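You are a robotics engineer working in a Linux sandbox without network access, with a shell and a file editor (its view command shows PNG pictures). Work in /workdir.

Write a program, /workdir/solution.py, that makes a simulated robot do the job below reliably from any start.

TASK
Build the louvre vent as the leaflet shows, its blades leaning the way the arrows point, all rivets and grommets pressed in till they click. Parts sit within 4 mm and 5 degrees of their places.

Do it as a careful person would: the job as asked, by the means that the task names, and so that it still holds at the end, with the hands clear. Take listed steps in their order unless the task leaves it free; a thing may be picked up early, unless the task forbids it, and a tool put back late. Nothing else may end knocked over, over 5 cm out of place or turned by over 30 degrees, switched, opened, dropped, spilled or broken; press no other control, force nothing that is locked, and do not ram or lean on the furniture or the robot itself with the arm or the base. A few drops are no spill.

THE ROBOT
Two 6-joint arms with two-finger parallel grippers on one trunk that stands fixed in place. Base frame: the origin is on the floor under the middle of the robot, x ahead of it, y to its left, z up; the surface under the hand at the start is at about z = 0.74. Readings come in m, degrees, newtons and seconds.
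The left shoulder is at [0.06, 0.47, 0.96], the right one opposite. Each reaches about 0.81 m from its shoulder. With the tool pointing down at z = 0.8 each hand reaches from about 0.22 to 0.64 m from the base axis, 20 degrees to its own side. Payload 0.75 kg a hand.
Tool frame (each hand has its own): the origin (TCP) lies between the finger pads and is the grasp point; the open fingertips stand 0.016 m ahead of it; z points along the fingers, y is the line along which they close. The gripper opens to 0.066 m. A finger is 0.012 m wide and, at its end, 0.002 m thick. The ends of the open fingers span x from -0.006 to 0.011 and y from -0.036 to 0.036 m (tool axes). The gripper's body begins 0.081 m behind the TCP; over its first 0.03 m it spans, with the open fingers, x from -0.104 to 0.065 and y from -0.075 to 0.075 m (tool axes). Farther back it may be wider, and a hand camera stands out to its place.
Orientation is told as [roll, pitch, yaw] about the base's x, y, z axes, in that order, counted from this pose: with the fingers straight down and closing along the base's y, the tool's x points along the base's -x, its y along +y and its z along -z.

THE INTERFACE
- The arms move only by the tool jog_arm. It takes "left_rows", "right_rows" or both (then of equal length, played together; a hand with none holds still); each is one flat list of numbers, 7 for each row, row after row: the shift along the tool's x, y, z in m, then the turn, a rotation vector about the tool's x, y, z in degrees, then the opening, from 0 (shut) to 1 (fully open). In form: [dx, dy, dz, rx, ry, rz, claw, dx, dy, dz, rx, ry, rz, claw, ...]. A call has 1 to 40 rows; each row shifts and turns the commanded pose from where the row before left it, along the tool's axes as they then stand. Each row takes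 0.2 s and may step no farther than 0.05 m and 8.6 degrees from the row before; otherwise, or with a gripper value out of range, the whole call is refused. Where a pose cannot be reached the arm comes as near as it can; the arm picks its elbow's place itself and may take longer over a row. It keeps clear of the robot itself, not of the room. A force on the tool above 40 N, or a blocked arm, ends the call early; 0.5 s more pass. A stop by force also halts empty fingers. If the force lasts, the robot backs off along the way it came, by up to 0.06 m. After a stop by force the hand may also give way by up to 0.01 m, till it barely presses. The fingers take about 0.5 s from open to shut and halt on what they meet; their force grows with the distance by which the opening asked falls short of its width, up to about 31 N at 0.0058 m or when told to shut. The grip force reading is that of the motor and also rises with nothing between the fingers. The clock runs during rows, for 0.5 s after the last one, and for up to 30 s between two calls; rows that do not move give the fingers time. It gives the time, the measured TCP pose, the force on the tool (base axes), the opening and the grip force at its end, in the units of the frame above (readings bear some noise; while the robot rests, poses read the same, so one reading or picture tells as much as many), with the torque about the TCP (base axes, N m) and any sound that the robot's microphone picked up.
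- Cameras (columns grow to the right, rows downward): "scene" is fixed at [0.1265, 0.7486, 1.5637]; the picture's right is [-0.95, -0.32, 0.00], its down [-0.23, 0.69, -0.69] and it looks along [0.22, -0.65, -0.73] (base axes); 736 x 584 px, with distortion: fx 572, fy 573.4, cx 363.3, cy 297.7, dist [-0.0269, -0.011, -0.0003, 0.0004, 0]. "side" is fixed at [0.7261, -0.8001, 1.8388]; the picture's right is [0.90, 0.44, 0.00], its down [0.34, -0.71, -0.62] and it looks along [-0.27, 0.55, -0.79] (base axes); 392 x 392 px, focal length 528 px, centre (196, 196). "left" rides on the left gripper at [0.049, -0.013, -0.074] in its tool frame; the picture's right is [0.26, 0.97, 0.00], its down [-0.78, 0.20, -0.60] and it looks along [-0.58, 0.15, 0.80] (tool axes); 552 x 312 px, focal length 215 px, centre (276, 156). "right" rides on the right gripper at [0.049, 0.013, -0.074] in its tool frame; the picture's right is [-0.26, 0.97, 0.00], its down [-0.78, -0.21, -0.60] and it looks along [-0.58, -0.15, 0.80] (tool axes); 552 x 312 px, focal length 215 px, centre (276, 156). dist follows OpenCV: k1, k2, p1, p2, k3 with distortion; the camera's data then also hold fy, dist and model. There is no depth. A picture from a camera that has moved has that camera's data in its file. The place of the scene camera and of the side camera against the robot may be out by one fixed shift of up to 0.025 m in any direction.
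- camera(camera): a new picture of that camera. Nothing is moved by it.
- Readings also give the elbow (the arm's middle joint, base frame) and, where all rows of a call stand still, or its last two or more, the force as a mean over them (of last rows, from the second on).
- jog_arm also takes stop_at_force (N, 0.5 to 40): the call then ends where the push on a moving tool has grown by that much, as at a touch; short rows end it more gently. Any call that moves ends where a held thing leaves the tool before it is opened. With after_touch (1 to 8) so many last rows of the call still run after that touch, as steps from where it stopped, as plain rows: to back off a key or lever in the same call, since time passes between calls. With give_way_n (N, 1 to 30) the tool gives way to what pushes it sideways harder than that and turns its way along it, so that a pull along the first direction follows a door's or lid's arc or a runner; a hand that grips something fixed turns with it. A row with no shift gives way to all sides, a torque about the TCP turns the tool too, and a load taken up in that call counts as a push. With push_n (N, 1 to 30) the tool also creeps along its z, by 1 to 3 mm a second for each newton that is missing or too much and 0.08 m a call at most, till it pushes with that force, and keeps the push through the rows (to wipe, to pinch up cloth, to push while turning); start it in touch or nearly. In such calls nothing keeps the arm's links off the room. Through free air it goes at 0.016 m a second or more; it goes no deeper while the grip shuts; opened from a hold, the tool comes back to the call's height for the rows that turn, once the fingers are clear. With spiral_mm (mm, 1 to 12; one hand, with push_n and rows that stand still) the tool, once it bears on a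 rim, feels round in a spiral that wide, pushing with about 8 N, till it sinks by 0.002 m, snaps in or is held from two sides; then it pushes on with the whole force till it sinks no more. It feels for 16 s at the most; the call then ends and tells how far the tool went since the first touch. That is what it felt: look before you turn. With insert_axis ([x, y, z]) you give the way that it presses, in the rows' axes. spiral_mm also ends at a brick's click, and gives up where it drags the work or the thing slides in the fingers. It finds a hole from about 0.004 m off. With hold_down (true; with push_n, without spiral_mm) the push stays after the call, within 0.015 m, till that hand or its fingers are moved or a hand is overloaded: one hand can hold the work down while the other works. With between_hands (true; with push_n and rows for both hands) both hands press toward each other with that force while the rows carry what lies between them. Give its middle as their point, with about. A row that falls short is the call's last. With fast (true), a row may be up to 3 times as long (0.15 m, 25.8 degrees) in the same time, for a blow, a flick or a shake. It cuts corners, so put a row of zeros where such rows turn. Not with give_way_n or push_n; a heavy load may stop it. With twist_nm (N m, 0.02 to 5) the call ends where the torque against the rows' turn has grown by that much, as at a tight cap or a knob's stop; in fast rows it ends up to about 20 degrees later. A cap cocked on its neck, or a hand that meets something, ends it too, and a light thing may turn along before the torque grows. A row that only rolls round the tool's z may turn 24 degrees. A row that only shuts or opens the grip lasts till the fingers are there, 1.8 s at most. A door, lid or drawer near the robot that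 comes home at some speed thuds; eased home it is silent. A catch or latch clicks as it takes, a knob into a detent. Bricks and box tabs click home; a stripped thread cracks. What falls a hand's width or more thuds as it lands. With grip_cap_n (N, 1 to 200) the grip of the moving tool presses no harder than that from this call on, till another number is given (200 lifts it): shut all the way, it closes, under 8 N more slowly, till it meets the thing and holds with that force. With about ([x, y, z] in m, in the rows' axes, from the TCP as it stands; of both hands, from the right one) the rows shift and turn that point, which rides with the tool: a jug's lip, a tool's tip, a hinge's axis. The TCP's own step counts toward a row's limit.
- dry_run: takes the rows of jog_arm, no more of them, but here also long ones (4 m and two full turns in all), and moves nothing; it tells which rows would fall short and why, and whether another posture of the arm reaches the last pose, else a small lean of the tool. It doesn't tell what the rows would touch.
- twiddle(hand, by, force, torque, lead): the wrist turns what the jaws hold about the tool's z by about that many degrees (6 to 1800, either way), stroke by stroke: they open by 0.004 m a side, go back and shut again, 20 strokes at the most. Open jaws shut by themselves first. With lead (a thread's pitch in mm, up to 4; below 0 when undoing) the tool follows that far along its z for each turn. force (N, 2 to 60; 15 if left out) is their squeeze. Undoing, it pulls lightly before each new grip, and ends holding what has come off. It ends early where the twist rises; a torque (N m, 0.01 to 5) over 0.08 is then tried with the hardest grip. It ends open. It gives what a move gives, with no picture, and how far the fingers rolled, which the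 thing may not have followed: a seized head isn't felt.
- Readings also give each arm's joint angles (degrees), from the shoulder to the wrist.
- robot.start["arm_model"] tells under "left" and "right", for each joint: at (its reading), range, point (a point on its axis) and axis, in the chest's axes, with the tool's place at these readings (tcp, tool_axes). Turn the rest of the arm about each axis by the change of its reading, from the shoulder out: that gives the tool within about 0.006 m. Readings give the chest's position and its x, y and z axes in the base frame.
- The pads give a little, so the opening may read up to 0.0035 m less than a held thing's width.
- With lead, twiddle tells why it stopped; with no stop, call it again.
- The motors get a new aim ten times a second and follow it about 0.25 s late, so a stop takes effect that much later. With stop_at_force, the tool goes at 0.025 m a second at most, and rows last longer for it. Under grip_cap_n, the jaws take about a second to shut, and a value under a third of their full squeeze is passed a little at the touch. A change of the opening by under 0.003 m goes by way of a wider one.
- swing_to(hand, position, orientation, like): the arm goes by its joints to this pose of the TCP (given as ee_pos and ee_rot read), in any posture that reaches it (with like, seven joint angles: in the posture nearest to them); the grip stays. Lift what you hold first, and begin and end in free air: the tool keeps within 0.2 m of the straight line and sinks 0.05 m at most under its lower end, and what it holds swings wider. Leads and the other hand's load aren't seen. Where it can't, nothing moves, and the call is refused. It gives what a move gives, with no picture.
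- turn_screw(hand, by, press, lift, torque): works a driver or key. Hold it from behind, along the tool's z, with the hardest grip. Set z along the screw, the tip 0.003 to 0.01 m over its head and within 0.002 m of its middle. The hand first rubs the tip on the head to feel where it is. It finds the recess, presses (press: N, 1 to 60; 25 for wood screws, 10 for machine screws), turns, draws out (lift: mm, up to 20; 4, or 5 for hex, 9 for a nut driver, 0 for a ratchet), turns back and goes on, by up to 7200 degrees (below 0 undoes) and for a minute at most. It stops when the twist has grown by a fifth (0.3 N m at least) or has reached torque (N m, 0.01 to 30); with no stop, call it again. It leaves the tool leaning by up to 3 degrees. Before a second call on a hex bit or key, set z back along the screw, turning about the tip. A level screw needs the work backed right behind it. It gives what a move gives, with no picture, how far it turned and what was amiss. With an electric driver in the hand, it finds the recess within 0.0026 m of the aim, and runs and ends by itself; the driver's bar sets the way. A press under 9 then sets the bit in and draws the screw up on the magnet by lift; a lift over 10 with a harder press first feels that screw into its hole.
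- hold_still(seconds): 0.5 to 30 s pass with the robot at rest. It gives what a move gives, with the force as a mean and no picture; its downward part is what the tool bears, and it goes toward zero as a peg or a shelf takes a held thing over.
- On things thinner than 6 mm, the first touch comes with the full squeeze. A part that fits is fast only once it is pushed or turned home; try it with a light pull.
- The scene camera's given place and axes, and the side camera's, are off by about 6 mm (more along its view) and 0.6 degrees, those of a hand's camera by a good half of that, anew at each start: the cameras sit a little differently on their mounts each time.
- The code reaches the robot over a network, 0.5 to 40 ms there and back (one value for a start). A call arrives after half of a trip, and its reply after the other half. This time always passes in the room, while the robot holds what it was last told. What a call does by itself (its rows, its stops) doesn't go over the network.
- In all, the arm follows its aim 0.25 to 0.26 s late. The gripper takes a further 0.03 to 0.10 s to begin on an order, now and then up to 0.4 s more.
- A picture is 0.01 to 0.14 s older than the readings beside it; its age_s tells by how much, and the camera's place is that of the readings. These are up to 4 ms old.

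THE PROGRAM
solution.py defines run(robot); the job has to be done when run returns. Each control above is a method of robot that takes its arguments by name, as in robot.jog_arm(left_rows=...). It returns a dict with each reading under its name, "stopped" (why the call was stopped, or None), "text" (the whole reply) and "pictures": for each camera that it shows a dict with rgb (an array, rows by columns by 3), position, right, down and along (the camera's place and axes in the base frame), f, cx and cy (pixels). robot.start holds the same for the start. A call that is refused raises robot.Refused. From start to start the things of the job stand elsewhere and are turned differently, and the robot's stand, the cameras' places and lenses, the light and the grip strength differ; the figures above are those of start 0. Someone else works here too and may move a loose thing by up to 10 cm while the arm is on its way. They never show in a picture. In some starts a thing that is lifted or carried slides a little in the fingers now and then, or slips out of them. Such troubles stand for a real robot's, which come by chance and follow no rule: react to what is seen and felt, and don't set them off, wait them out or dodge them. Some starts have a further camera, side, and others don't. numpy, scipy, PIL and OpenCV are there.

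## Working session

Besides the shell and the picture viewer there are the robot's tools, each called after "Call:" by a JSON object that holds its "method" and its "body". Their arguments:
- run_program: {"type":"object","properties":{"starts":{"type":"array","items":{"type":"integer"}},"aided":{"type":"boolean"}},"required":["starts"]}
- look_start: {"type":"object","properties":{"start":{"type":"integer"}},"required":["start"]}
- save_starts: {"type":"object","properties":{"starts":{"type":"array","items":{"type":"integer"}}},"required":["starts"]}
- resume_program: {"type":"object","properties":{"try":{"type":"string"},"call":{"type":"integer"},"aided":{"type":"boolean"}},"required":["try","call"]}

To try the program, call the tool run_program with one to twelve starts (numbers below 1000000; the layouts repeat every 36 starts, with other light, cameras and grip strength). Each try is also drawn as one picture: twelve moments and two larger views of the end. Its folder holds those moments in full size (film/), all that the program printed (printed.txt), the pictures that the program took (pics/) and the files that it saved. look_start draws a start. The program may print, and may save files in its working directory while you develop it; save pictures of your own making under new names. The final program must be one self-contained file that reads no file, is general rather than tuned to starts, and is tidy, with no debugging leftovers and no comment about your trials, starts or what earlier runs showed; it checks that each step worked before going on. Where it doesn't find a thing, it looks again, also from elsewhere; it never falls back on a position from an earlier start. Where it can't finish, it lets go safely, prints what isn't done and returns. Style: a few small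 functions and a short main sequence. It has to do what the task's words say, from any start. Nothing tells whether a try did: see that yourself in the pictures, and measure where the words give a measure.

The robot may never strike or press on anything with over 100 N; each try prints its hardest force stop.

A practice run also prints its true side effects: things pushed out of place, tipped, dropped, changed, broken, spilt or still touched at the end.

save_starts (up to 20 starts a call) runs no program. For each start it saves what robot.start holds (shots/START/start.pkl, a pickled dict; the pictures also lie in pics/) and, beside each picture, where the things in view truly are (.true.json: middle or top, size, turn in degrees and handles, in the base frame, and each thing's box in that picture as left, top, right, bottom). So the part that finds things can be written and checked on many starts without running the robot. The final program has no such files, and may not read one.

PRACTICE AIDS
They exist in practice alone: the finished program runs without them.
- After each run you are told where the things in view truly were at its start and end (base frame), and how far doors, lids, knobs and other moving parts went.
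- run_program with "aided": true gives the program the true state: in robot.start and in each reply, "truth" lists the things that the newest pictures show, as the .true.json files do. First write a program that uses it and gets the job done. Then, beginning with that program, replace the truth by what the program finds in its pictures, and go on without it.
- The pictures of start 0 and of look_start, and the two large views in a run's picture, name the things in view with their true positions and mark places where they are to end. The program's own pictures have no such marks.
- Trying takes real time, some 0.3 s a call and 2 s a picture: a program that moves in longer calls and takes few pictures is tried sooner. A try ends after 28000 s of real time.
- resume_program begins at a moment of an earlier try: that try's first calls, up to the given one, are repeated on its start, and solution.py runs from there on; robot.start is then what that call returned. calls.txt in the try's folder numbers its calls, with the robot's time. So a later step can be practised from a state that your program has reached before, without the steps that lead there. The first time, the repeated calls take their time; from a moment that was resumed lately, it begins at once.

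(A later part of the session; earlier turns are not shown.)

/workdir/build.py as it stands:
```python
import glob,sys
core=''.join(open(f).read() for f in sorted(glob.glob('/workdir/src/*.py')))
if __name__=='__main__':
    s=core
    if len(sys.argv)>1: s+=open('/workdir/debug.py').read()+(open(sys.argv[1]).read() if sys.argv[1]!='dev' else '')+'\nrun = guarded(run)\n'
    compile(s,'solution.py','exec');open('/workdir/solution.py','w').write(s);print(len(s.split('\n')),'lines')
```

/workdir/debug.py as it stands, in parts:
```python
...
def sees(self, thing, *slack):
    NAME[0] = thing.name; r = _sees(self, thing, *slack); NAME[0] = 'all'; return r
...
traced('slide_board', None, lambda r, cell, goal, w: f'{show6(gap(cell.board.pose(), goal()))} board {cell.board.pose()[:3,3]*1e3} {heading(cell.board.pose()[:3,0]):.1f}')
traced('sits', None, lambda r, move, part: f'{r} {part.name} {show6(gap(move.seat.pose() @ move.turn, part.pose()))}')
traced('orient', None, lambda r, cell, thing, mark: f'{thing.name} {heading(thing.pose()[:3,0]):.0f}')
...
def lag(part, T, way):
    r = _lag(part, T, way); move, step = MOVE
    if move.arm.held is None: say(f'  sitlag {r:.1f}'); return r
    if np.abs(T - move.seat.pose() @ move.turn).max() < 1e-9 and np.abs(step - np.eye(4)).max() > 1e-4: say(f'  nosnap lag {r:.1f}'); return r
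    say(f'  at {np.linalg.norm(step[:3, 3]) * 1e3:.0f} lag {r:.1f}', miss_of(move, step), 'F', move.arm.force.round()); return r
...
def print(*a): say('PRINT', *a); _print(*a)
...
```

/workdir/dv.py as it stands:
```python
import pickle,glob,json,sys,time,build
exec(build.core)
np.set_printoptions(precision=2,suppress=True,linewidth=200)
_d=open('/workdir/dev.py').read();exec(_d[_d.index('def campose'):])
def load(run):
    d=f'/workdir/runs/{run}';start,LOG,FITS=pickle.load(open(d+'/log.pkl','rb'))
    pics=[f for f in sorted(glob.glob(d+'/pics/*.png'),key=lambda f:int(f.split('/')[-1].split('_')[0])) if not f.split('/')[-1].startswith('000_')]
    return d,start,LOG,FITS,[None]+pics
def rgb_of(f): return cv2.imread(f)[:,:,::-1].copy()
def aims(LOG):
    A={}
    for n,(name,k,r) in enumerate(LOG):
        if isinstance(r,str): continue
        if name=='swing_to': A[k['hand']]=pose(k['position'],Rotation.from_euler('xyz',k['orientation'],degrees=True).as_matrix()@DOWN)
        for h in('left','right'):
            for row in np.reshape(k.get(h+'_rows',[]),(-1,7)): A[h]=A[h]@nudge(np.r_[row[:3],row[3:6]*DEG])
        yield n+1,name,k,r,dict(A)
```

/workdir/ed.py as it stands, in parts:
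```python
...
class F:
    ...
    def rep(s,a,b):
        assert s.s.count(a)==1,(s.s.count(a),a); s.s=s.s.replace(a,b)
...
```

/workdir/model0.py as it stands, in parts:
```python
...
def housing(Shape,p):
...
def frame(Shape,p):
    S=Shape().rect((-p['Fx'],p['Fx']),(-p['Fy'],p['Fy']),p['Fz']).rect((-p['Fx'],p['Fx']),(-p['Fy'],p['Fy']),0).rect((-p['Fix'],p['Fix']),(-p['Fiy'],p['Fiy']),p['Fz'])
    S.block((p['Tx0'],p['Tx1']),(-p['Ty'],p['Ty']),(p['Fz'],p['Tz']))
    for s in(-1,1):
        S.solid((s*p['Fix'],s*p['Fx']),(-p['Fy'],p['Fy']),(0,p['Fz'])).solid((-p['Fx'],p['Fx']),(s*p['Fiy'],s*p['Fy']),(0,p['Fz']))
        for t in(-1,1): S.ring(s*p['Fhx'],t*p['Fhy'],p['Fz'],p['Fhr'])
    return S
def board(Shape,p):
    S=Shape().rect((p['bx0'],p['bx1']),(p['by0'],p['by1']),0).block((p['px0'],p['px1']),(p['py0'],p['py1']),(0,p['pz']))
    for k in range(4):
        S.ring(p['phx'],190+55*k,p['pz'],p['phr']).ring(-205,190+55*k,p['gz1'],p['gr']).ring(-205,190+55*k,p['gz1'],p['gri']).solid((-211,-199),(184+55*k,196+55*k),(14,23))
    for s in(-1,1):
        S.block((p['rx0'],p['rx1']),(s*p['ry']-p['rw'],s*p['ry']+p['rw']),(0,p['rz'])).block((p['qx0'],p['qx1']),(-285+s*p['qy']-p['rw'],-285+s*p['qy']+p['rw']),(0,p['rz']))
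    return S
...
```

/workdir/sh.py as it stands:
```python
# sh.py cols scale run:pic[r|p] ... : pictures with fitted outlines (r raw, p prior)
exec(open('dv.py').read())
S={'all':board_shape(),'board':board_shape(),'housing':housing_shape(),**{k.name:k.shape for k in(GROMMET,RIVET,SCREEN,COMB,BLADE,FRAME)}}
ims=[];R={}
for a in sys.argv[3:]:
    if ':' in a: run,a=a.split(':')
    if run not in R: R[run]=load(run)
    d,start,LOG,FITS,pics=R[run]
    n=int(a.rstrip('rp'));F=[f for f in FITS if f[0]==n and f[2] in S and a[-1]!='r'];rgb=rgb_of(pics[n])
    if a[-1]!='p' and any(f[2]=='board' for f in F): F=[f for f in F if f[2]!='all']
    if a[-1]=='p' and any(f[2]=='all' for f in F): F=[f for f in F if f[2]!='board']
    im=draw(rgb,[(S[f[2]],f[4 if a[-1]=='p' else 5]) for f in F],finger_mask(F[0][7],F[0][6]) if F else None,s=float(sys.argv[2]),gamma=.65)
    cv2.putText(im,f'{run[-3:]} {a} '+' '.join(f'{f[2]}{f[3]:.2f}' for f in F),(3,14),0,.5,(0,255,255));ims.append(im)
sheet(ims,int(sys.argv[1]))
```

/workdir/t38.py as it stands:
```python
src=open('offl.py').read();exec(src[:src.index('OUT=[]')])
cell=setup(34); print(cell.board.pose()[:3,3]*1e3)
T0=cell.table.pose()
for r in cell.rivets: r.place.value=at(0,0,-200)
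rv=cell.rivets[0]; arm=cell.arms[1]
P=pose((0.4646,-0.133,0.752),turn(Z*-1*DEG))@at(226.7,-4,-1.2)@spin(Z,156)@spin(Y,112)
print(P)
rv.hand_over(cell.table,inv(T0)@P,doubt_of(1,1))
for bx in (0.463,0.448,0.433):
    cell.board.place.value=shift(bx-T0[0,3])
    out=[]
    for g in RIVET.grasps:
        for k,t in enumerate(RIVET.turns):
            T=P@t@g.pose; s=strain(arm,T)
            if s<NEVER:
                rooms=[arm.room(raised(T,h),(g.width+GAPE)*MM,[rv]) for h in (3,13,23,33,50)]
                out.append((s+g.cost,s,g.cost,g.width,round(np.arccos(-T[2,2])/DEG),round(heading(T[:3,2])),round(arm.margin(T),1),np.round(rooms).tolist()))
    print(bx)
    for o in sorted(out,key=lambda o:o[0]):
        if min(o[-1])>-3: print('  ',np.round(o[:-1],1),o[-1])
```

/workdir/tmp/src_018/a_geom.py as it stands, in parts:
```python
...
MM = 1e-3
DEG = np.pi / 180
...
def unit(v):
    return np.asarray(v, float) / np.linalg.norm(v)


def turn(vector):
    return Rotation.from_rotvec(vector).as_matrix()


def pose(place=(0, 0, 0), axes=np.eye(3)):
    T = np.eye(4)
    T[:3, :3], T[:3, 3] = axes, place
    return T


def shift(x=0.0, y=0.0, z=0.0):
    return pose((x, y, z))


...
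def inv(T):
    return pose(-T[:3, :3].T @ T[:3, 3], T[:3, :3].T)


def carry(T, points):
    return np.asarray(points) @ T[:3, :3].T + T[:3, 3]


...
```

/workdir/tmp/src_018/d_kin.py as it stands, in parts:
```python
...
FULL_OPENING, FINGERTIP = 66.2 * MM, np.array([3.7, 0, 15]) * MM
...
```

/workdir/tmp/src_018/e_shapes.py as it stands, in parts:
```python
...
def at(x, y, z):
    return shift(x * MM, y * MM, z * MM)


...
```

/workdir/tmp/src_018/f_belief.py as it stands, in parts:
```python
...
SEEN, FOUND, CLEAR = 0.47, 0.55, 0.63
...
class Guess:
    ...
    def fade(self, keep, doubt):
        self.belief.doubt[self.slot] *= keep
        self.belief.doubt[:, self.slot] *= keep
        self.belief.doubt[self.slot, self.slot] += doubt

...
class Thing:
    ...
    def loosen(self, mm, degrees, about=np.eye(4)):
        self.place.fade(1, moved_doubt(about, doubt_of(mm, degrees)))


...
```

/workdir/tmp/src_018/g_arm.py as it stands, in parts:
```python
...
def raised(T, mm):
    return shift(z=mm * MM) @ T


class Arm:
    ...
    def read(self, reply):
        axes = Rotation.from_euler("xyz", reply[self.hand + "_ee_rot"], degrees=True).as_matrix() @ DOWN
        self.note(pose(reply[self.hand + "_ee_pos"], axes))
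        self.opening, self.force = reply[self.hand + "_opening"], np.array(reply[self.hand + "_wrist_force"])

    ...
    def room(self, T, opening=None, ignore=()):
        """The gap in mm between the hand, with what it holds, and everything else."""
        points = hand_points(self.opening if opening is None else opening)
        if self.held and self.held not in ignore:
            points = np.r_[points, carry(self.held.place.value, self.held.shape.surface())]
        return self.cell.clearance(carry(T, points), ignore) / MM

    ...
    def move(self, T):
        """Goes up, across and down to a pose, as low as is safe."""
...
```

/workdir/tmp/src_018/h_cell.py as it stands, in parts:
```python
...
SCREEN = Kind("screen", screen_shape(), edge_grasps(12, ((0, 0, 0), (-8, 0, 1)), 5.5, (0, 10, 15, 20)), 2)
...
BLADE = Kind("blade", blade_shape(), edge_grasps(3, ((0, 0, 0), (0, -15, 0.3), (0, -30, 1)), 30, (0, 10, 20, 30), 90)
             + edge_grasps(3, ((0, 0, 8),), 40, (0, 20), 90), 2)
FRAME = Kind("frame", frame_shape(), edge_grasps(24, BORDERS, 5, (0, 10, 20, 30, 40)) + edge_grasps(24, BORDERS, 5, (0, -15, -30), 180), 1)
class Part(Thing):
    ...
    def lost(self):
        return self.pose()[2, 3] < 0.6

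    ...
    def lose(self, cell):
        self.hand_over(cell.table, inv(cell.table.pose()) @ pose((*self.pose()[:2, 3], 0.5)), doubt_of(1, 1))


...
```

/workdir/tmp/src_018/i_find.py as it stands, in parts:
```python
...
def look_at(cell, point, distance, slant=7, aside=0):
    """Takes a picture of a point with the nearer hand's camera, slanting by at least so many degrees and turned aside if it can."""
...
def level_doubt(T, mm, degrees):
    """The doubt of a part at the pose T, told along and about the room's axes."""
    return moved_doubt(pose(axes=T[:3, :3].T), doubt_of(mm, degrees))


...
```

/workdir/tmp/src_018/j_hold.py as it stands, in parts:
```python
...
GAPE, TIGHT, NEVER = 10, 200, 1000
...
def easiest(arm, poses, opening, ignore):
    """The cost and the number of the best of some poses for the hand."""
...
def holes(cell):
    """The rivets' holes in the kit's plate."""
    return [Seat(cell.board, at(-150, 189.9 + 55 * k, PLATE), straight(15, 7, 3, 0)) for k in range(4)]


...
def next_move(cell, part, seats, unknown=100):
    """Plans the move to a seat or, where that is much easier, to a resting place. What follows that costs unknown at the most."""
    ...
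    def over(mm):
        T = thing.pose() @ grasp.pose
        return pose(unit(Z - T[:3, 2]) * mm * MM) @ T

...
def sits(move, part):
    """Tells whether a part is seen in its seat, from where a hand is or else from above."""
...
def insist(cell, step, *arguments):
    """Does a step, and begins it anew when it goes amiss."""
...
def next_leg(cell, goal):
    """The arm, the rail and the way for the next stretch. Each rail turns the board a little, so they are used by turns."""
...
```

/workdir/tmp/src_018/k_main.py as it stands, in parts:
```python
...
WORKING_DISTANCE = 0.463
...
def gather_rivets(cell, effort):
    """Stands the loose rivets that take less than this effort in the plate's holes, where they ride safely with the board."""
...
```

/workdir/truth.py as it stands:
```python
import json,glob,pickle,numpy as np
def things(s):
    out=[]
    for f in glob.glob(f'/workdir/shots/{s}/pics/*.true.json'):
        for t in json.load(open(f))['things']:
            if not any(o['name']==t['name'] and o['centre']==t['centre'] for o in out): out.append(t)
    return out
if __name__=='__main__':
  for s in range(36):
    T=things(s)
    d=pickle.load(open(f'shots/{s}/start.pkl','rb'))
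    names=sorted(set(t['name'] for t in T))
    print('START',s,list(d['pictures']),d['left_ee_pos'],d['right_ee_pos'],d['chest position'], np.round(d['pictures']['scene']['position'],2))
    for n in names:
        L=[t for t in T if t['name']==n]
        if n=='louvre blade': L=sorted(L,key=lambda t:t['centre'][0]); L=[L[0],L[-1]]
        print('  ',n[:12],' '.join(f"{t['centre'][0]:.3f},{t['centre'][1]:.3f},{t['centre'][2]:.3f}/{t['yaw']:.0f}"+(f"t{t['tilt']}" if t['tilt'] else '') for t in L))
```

View /workdir/tmp/a.png

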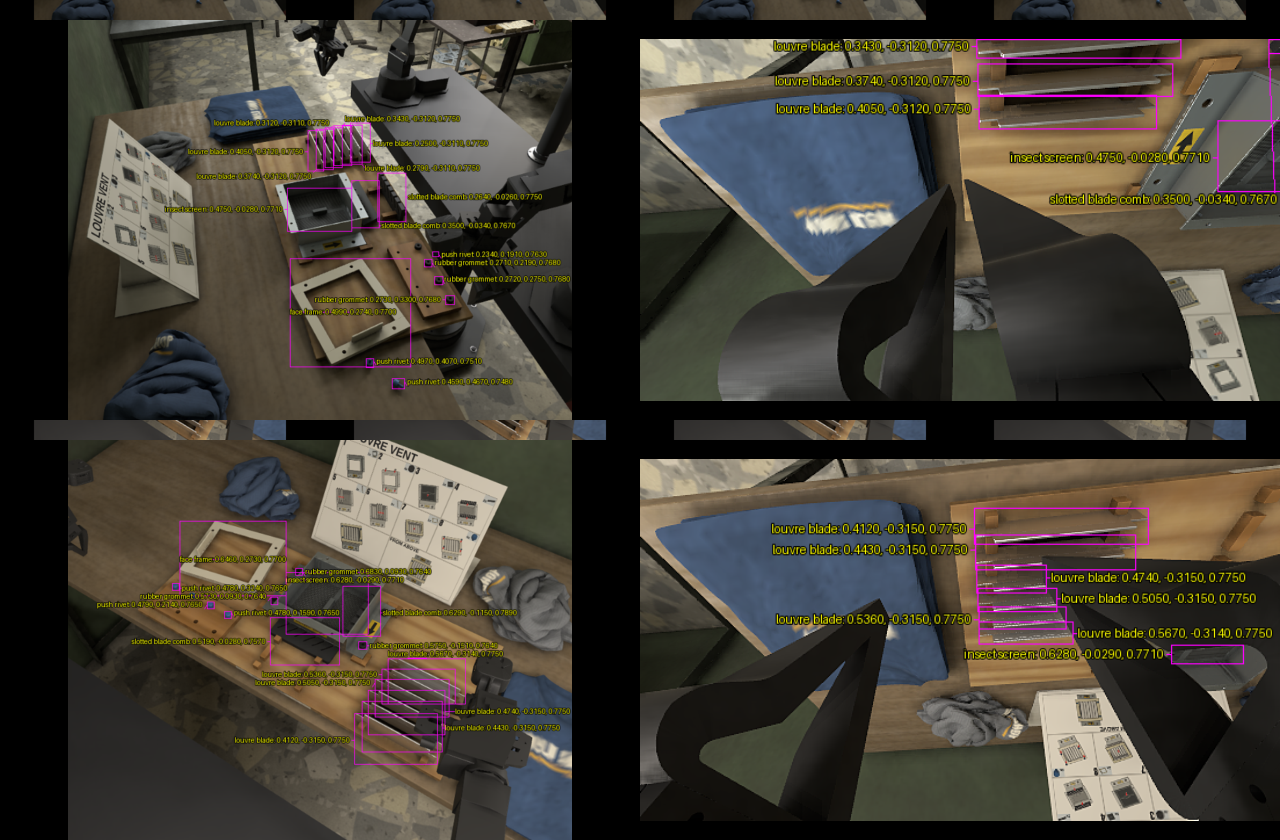

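```bash
cd /workdir; cat ed.py; python3 - <<'E'
from ed import F
with F('j') as f:
    f.rep('''        best = min(best, (costs[k] + 2 * max(0, 4 - room) + TIGHT * (room < 1) if room > -3 else NEVER, k))
''','''        if room >= 1 or room > -3 and arm.room(raised(poses[k], 18), opening * MM, ignore) >= 1:
            best = min(best, (costs[k] + 2 * max(0, 4 - room) + TIGHT * (room < 1), k))
''')
    f.rep('''    def over(mm):
        T = thing.pose() @ grasp.pose
        return pose(unit(Z - T[:3, 2]) * mm * MM) @ T

    arm.claw = (grasp.width + GAPE) * MM / FULL_OPENING
''','''    def over(mm):
        return pose(way * mm * MM) @ thing.pose() @ grasp.pose

    def room_along(way):
        return min(8, *[arm.room(pose(way * mm * MM) @ T, arm.claw * FULL_OPENING, [thing]) for mm in (22, 33, 44, 55)])

    T, arm.claw = thing.pose() @ grasp.pose, (grasp.width + GAPE) * MM / FULL_OPENING
    way = max((unit(Z - T[:3, 2]), Z), key=room_along)
''')
    f.rep('''def sits(move, part):
    """Tells whether a part is seen in its seat, from where a hand is or else from above."""
    def seated(view):
        return view.sees(part) and lag(part, move.seat.pose() @ move.turn, move.seat.way()) < 4
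''','''def sits(move, part, within=4):
    """Tells whether a part is seen within so many mm of its seat, from where a hand is or else from above."""
    def seated(view):
        return view.sees(part) and lag(part, move.seat.pose() @ move.turn, move.seat.way()) < within
''')
    f.rep('''        if not sits(move, part):
            raise''','''        if not sits(move, part, 8 if part.kind is BLADE else 4):
            raise''')
    f.rep('''    if look_at(cell, cell.housing.pose()[:3, 3], 0.3).sees(cell.housing) < FOUND:
''','''    view = look_at(cell, cell.housing.pose()[:3, 3], 0.3)
    if view.sees(cell.housing) < FOUND and view.sees(cell.frame) < FOUND:
''')
with F('i') as f:
    f.rep('''    """Makes sure that a part's place is known. After a mishap with the part, it is looked at anew."""
    if part.tried and not part.lost():
        slack = part.place, level_doubt(part.pose(), [4, 4, 1], [1, 1, 3])
        if part.kind.is_pin or look_at(cell, part.pose()[:3, 3], 0.2).sees(part, slack) < FOUND:
            part.lose(cell)
''','''    """Makes sure that a part's place is known. If no rack holds it, or after a mishap with it, it is looked at anew."""
    loose = part.kind in (SCREEN, FRAME)
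    if (loose or part.tried) and not part.lost():
        part.place.fade(1, level_doubt(part.pose(), [9, 9, 0.5] if loose else [3, 3, 1], [0.5, 0.5, 3]))
        if part.kind.is_pin or look_at(cell, part.pose()[:3, 3], 0.26 if loose else 0.2).sees(part) < FOUND:
            part.lose(cell)
''')
with F('k') as f:
    f.rep('''    cell.frame.loosen([4, 4, 1], [1, 1, 2])
''','')
    f.rep('''    """The housing's far side is out of reach, so the board is drawn towards the robot."""
    gather_rivets(cell, 60)
    insist(cell, slide_board, lambda: shift(min(WORKING_DISTANCE - cell.table.pose()[0, 3], 0)) @ cell.table.pose(), 9)
    gather_rivets(cell, NEVER)
''','''    """The housing's far side is out of reach, so the board is drawn towards the robot. A rivet behind it needs room for the hand."""
    def draw_to(distance):
        insist(cell, slide_board, lambda: shift(min(distance - cell.table.pose()[0, 3], 0)) @ cell.table.pose(), 9)

    gather_rivets(cell, 60)
    behind = any(rivet.carrier is cell.table and rivet.place.value[0, 3] > 0.1 and not rivet.lost() for rivet in cell.rivets)
    draw_to(WORKING_DISTANCE - 0.02 * behind)
    gather_rivets(cell, NEVER)
    draw_to(WORKING_DISTANCE)
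''')
E
sed -i 's/lambda r, move, part: f/lambda r, move, part, *w: f/' debug.py
cat >> t38.py <<'E'
cell.board.place.value=shift(0.446-T0[0,3])
for bx in (0.44,0.446,0.452):
    cell.board.place.value=shift(bx-T0[0,3])
    m=next_move(cell,rv,holes(cell)); T=rv.pose()@m.grasp.pose
    print(bx,m.cost,m.arm.hand,m.grasp.cost,[[round(m.arm.room(pose(w*mm*MM)@T,(m.grasp.width+GAPE)*MM,[rv])) for mm in (0,11,22,33,44,55)] for w in (unit(Z-T[:3,2]),Z)])
    a,rail,leg=next_leg(cell,shift(0.463-T0[0,3])@T0); T=cell.board.pose()@rail.pose; print(a.hand,rail.cost,leg,easiest(a,[T],24,[]),a.room(raised(T,3),.024))
E
export OMP_NUM_THREADS=1; python3 t38.py | tail -6
```

```text
import re
class F:
    def __init__(s,n): import glob; s.p=glob.glob(f'/workdir/src/{n}_*.py')[0] if len(n)==1 else n; s.s=open(s.p).read()
    def __enter__(s): return s
    def __exit__(s,t,*a):
        if t is None: open(s.p,'w').write(s.s)
    def rep(s,a,b):
        assert s.s.count(a)==1,(s.s.count(a),a); s.s=s.s.replace(a,b)
    def span(s,name,indent=''):
        m=re.search(r'^%s(def|class) %s\b.*?(?=\n\n%s|\n?\Z)'%(indent,name,r'\n' if not indent else r'(?:\n|    def )'),s.s,re.S|re.M); assert m,name; return m.span()
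    def fn(s,name,new,indent=''):
        a,b=s.span(name,indent)
        if not new: s.s=s.s[:a].rstrip('\n')+s.s[b:]
        else: s.s=s.s[:a]+new.strip('\n')+s.s[b:]
    def me(s,name,new): s.fn(name,new,'    ')
0.44 88.1806095385891 right 50.8 [[0, 9, 19, 18, 8, 3], [0, 10, 13, 17, 21, 27]]
right 0 [0.02 0.   0.  ] (np.float64(1.0812251221688325), np.int64(0)) 3.7000000000000366
0.446 88.16791029095747 right 50.8 [[0, 9, 15, 15, 4, -1], [0, 10, 13, 17, 20, 21]]
right 0 [0.02 0.   0.  ] (np.float64(0.474214029817584), np.int64(0)) 4.900000000000008
0.452 88.15542091642321 right 50.8 [[0, 7, 13, 10, 4, -1], [0, 10, 13, 17, 14, 15]]
right 0 [0.01 0.   0.  ] (np.float64(0.46734122026385205), np.int64(0)) 4.900000000000008
```

```bash
cd /workdir; python3 - <<'E'
from ed import F
with F('i') as f:
    f.rep('''        part.place.fade(1, level_doubt(part.pose(), [9, 9, 0.5] if loose else [3, 3, 1], [0.5, 0.5, 3]))
''','''        part.place.fade(1, level_doubt(part.pose(), [9, 9, 1] if loose else [3, 3, 1], [1, 1, 3]))
''')
E
sed -n '240,278p' runs/018_start113/log.txt | grep -v odds | cut -c1-140 | sed 's/  */ /g'; export OMP_NUM_THREADS=1; python3 sh.py 2 1.5 018_start113:66p 67p
```

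```text
next_move -> [call 262 t467] grommet left cost 1.4 lean 10>10 from [-205. 354.9 14. ] to [-55. 122. 10.] final True
 pic 66 l all q0.60/0.60 [ 2. 1.5 -3.2 0.3 0.1 0.3]
 pic 66 l grommet q0.20/0.26 [0. 0. 0. 0. 0. 0.]
take_hold -> [call 264 t474] False grommet opening 27.6 err [ -5.2 -0.4 -55.3 0.1 -0.5 0.2] q [ 30.2 -4.1 143.4 8.8 38.9 -87.6]
TROUBLE [call 264 t474] pick the grommet is not where it was
PRINT the grommet is not where it was; that was attempt 1
recover [call 264 t474] 
 pic 67 l all q0.74 [-1. -1. -0.5 -0.2 -0.4 0.1]
 pic 67 l housing q0.75 [-0.1 -0. -0. 0. 0. -0.1]
seek [call 268 t484] grommet
 pic 68 l all q0.73 [ 1. -0. -0.7 0.1 -0. 0.1]
 strays pic 68 [[-147, 408, 6], [-201, 69, 8]] TRUE []
identify [call 270 t491] [-146.9 407.8 5.9]
 pic 69 l all q0.70 [ 3.7 1.5 -3.2 0.4 0.1 0.2]
 strays pic 69 [[318, 377, 6], [306, 307, 6], [252, 400, 6], [-148, 410, 6]] TRUE []
 pic 70 l all q0.65 [ 2.8 2. -1.6 0.2 -0. 0.2]
 pic 70 l grommet q0.61 [-0.2 0.2 -0.1 1.6 0.1 0. ]
identify -> [call 274 t502] True
seek -> [call 274 t502] [[-145.0, 408.0, -5.0, -0.0, -89]]
next_move -> [call 274 t502] grommet left cost 5.1 lean 40>50 from [-145.5 407.9 -5.1] to [-55. 122. 10.] final True
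 pic 71 l all q0.75 [ 6.5 3.1 6.2 -0.6 -0.7 0.6]
```

View /workdir/tmp/a.png

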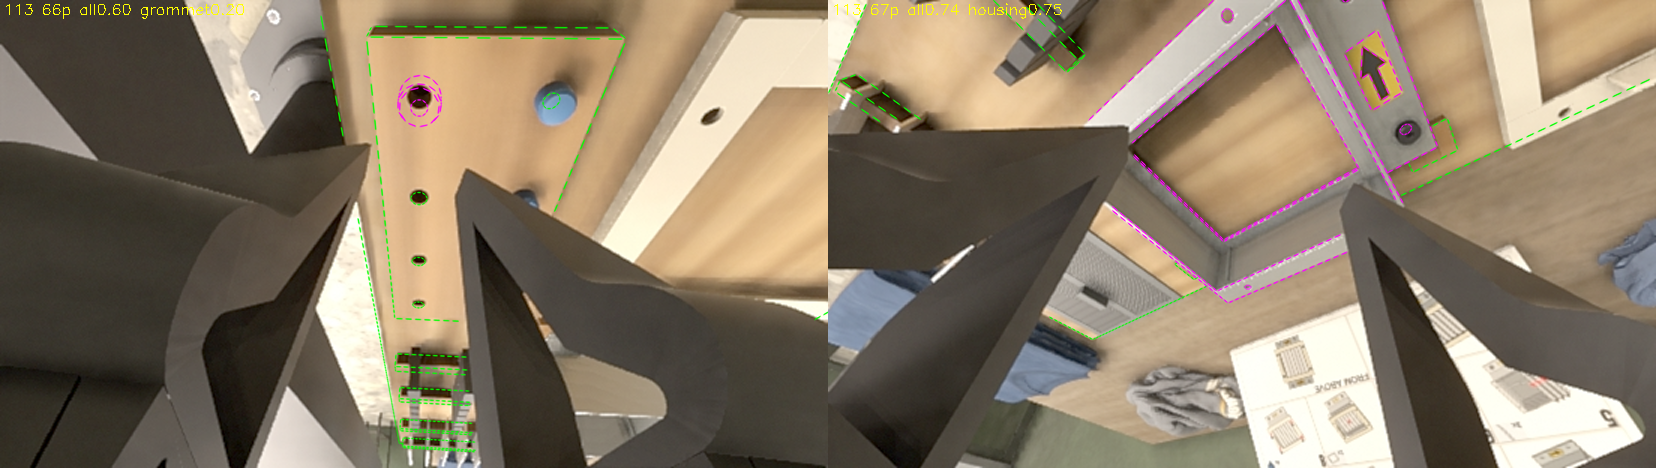

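```bash
cd /workdir; export OMP_NUM_THREADS=1; python3 sh.py 3 1.1 018_start113:29r 33r 51r 61r 62r 68r
```

```text
(no output)
```

View /workdir/tmp/a.png

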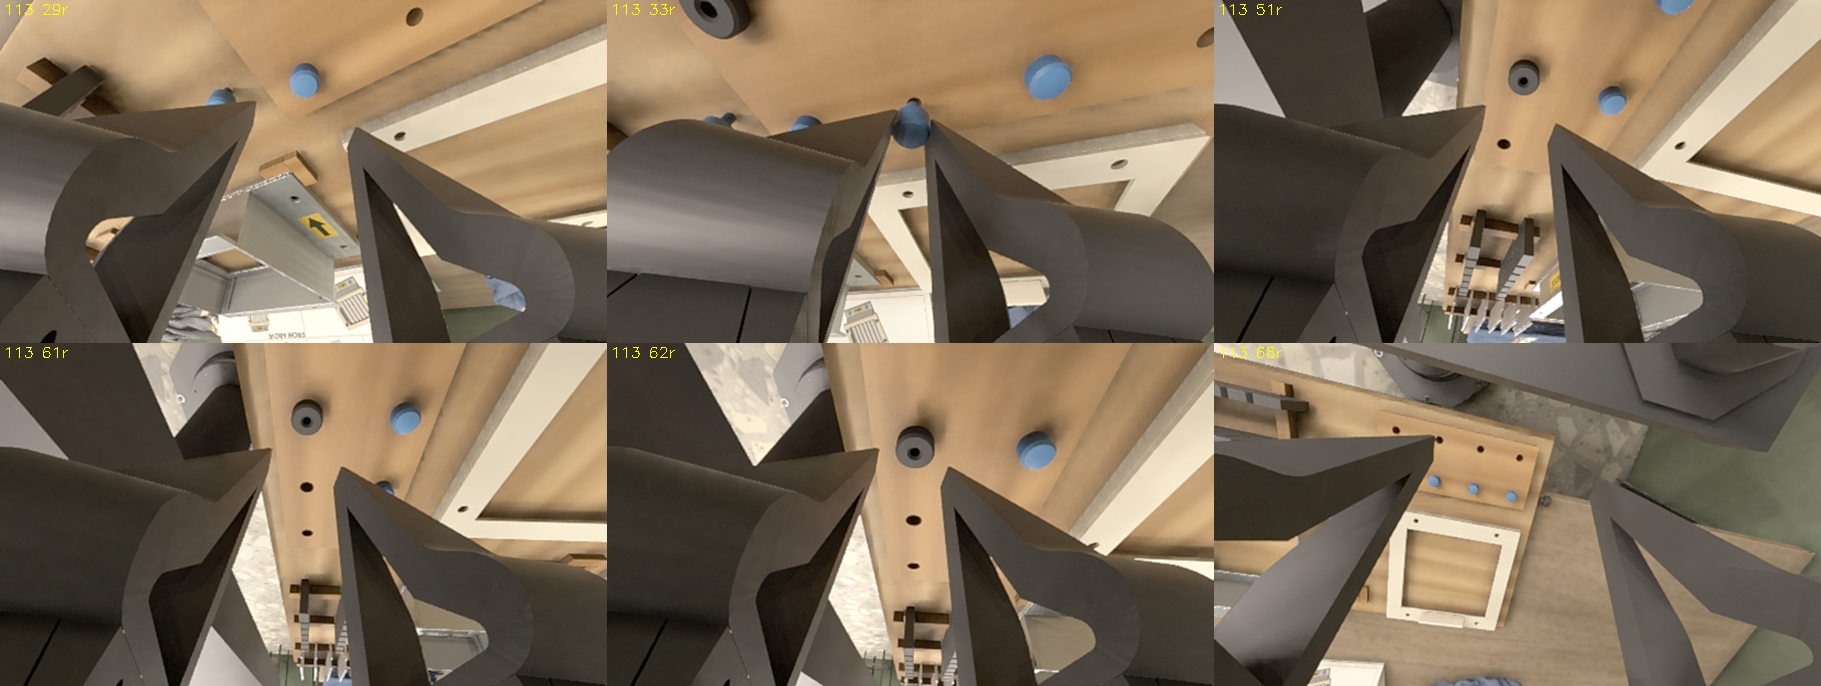

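```bash
cd /workdir; export OMP_NUM_THREADS=1; python3 - <<'E'
exec(open('dv.py').read())
from truth import things
for s in range(36):
    T=things(s)
    cb=sorted([t for t in T if 'comb' in t['name']],key=lambda t:-t['centre'][0])[0]
    B=pose([*cb["centre"][:2],.752],turn(Z*cb["yaw"]*DEG))@at(155,0,0)
    o=[(carry(inv(B),t['centre'])*1e3).round().astype(int).tolist() for t in T if 'grommet' in t['name']]
    if any(abs(x[0]+205)>3 for x in o) or s==5: print(s,o)
E
sed -n '65,84p' runs/018_start113/log.txt | cut -c1-150 | sed 's/  */ /g';  python3 sh.py 3 1.1 018_start113:6r 7r 18r 19r 20r 22r
```

```text
5 [[-205, 355, 16], [-205, 300, 16], [-205, 245, 16]]
next_move -> [call 41 t115] rivet left cost 1.1 lean 10>10 from [-251. 373.3 -0.8] to [-150. 299.9 14. ] final True
next_move -> [call 41 t115] rivet left cost 1.1 lean 10>10 from [-251. 373.3 -0.8] to [-150. 299.9 14. ] final True
 pic 20 l all q0.72 [ 0.4 0.2 0.3 0. -0.1 0.1]
 pic 20 l rivet q0.64 [-0.3 0.2 0.4 -0.1 0. -0. ]
 pic 21 l all q0.69 [ 1. 0.6 -0.5 0.1 -0.1 0.1]
 pic 21 l rivet q0.68 [ 0.1 0.2 0.3 -0.1 0.1 -0. ]
take_hold -> [call 50 t131] True rivet opening 13.2 err [ 0.1 0.7 0.2 -0.2 0.2 0.1] q [ 34.9 16.2 135.6 -27.2 27.2 96.1]
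 pic 22 l all q0.70 [ 0.5 0.9 -0.5 0.1 -0.1 0.1]
 pic 22 l rivet q0.65 [ 0. 0.8 0.4 -0.3 -0.1 -0. ]
cramped -> [call 53 t138] False [ 0.8 0.2 0.5 -0.4 0. 0.1]
 pic 23 l all q0.69 [ 0.1 0.2 0.8 -0.1 -0.1 0. ]
 pic 23 l rivet q0.62/0.63 [-0.1 0. -0.2 -1.3 0.8 -0. ]
 lined [call 57 t142] [-0.3 0.2 -0. -0.1 0.2 -0.1] aside [0. 0.] waist -29
 at 7 lag 0.2 [-0.3 0. -1.2 -0.1 -0. 0. ] F [ 1. -1. 3.]
 at 3 lag 0.2 [-0. 0.2 -0.9 0. 0. 0.2] F [-4. 3. 1.]
 at 0 lag 0.3 [-0.4 0.1 -0.1 -0.1 -0.2 -0.3] F [ 2. -0. 3.]
 pic 24 l all q0.69 [ 0.2 0.5 -0.8 0.1 0. 0. ]
 pic 24 l rivet q0.64 [ 0.3 -0.8 -0.1 0.2 -0.2 0. ]
 sitlag 0.5
sits -> [call 64 t150] True rivet [ 0.2 -0.6 -0.1 0.2 -0.2 -0. ]
```

View /workdir/tmp/a.png

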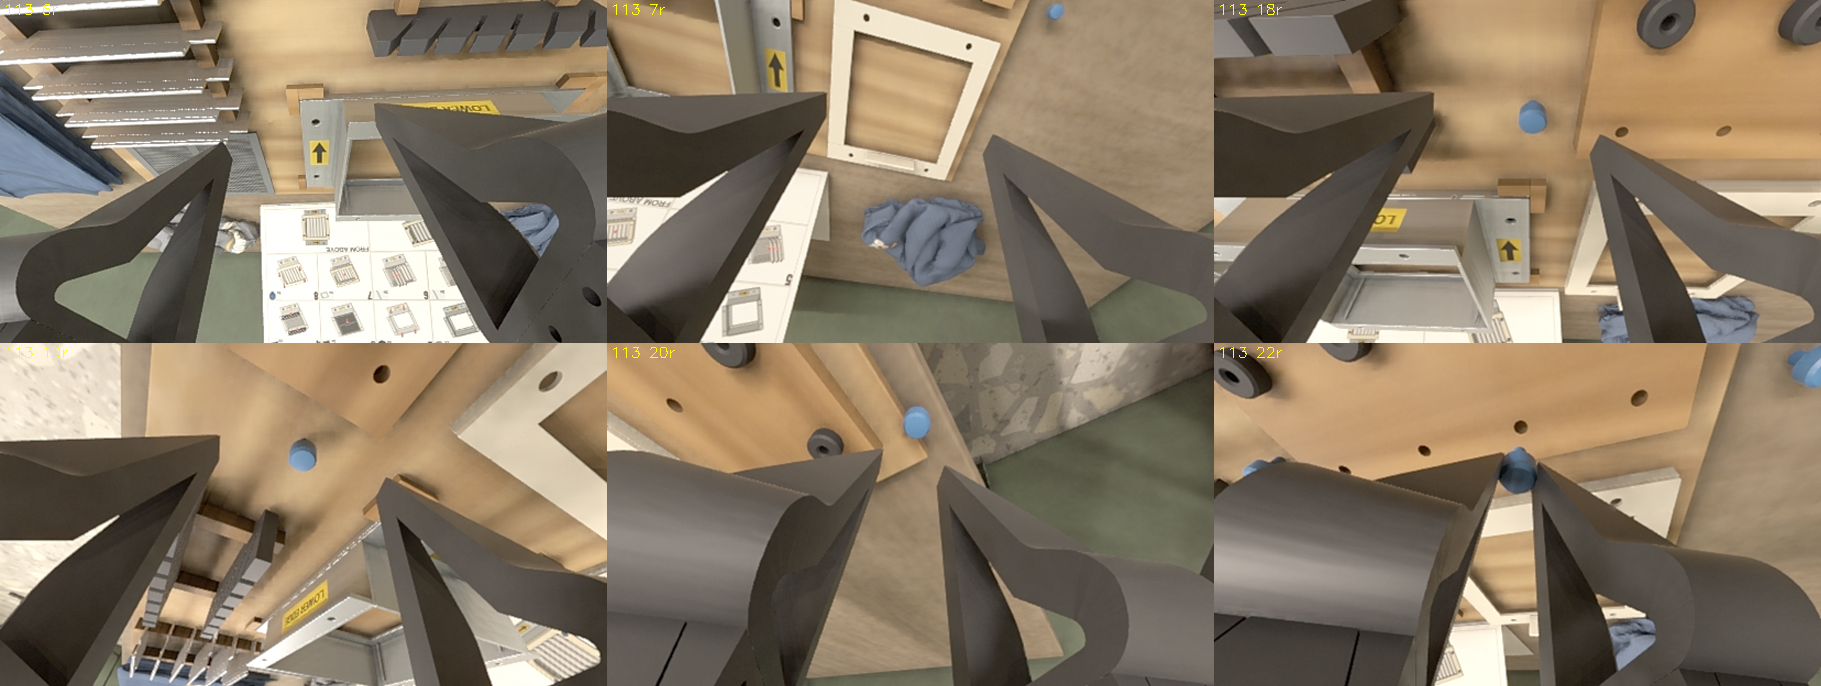

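```bash
cd /workdir; export OMP_NUM_THREADS=1; python3 build.py dev; python3 fake.py 5 22 2>&1 | cut -c1-150; cp -r src tmp/src_019; df -h . | tail -1; du -sh runs; rm -rf runs/017_*/pics
```

```text
1732 lines
5 sim 1200 calls 639 pics 272 nearest hands 28@497 cpu 17 l28/52/-87 l28/59/-88 r28/58/88 l28/45/-96 l28/45/-96 l28/44/-96 l28/52/-87 l28/43/-96 l28/4
22 sim 1265 calls 663 pics 282 nearest hands 21@338 cpu 22 r28/58/88 l28/52/-97 r28/59/88 l28/44/-96 l28/44/-96 l28/44/-96 l28/45/-86 l28/44/-86 l28/4
/dev/vda        252G  4.1G   78G   5% /
2.3G	runs
```

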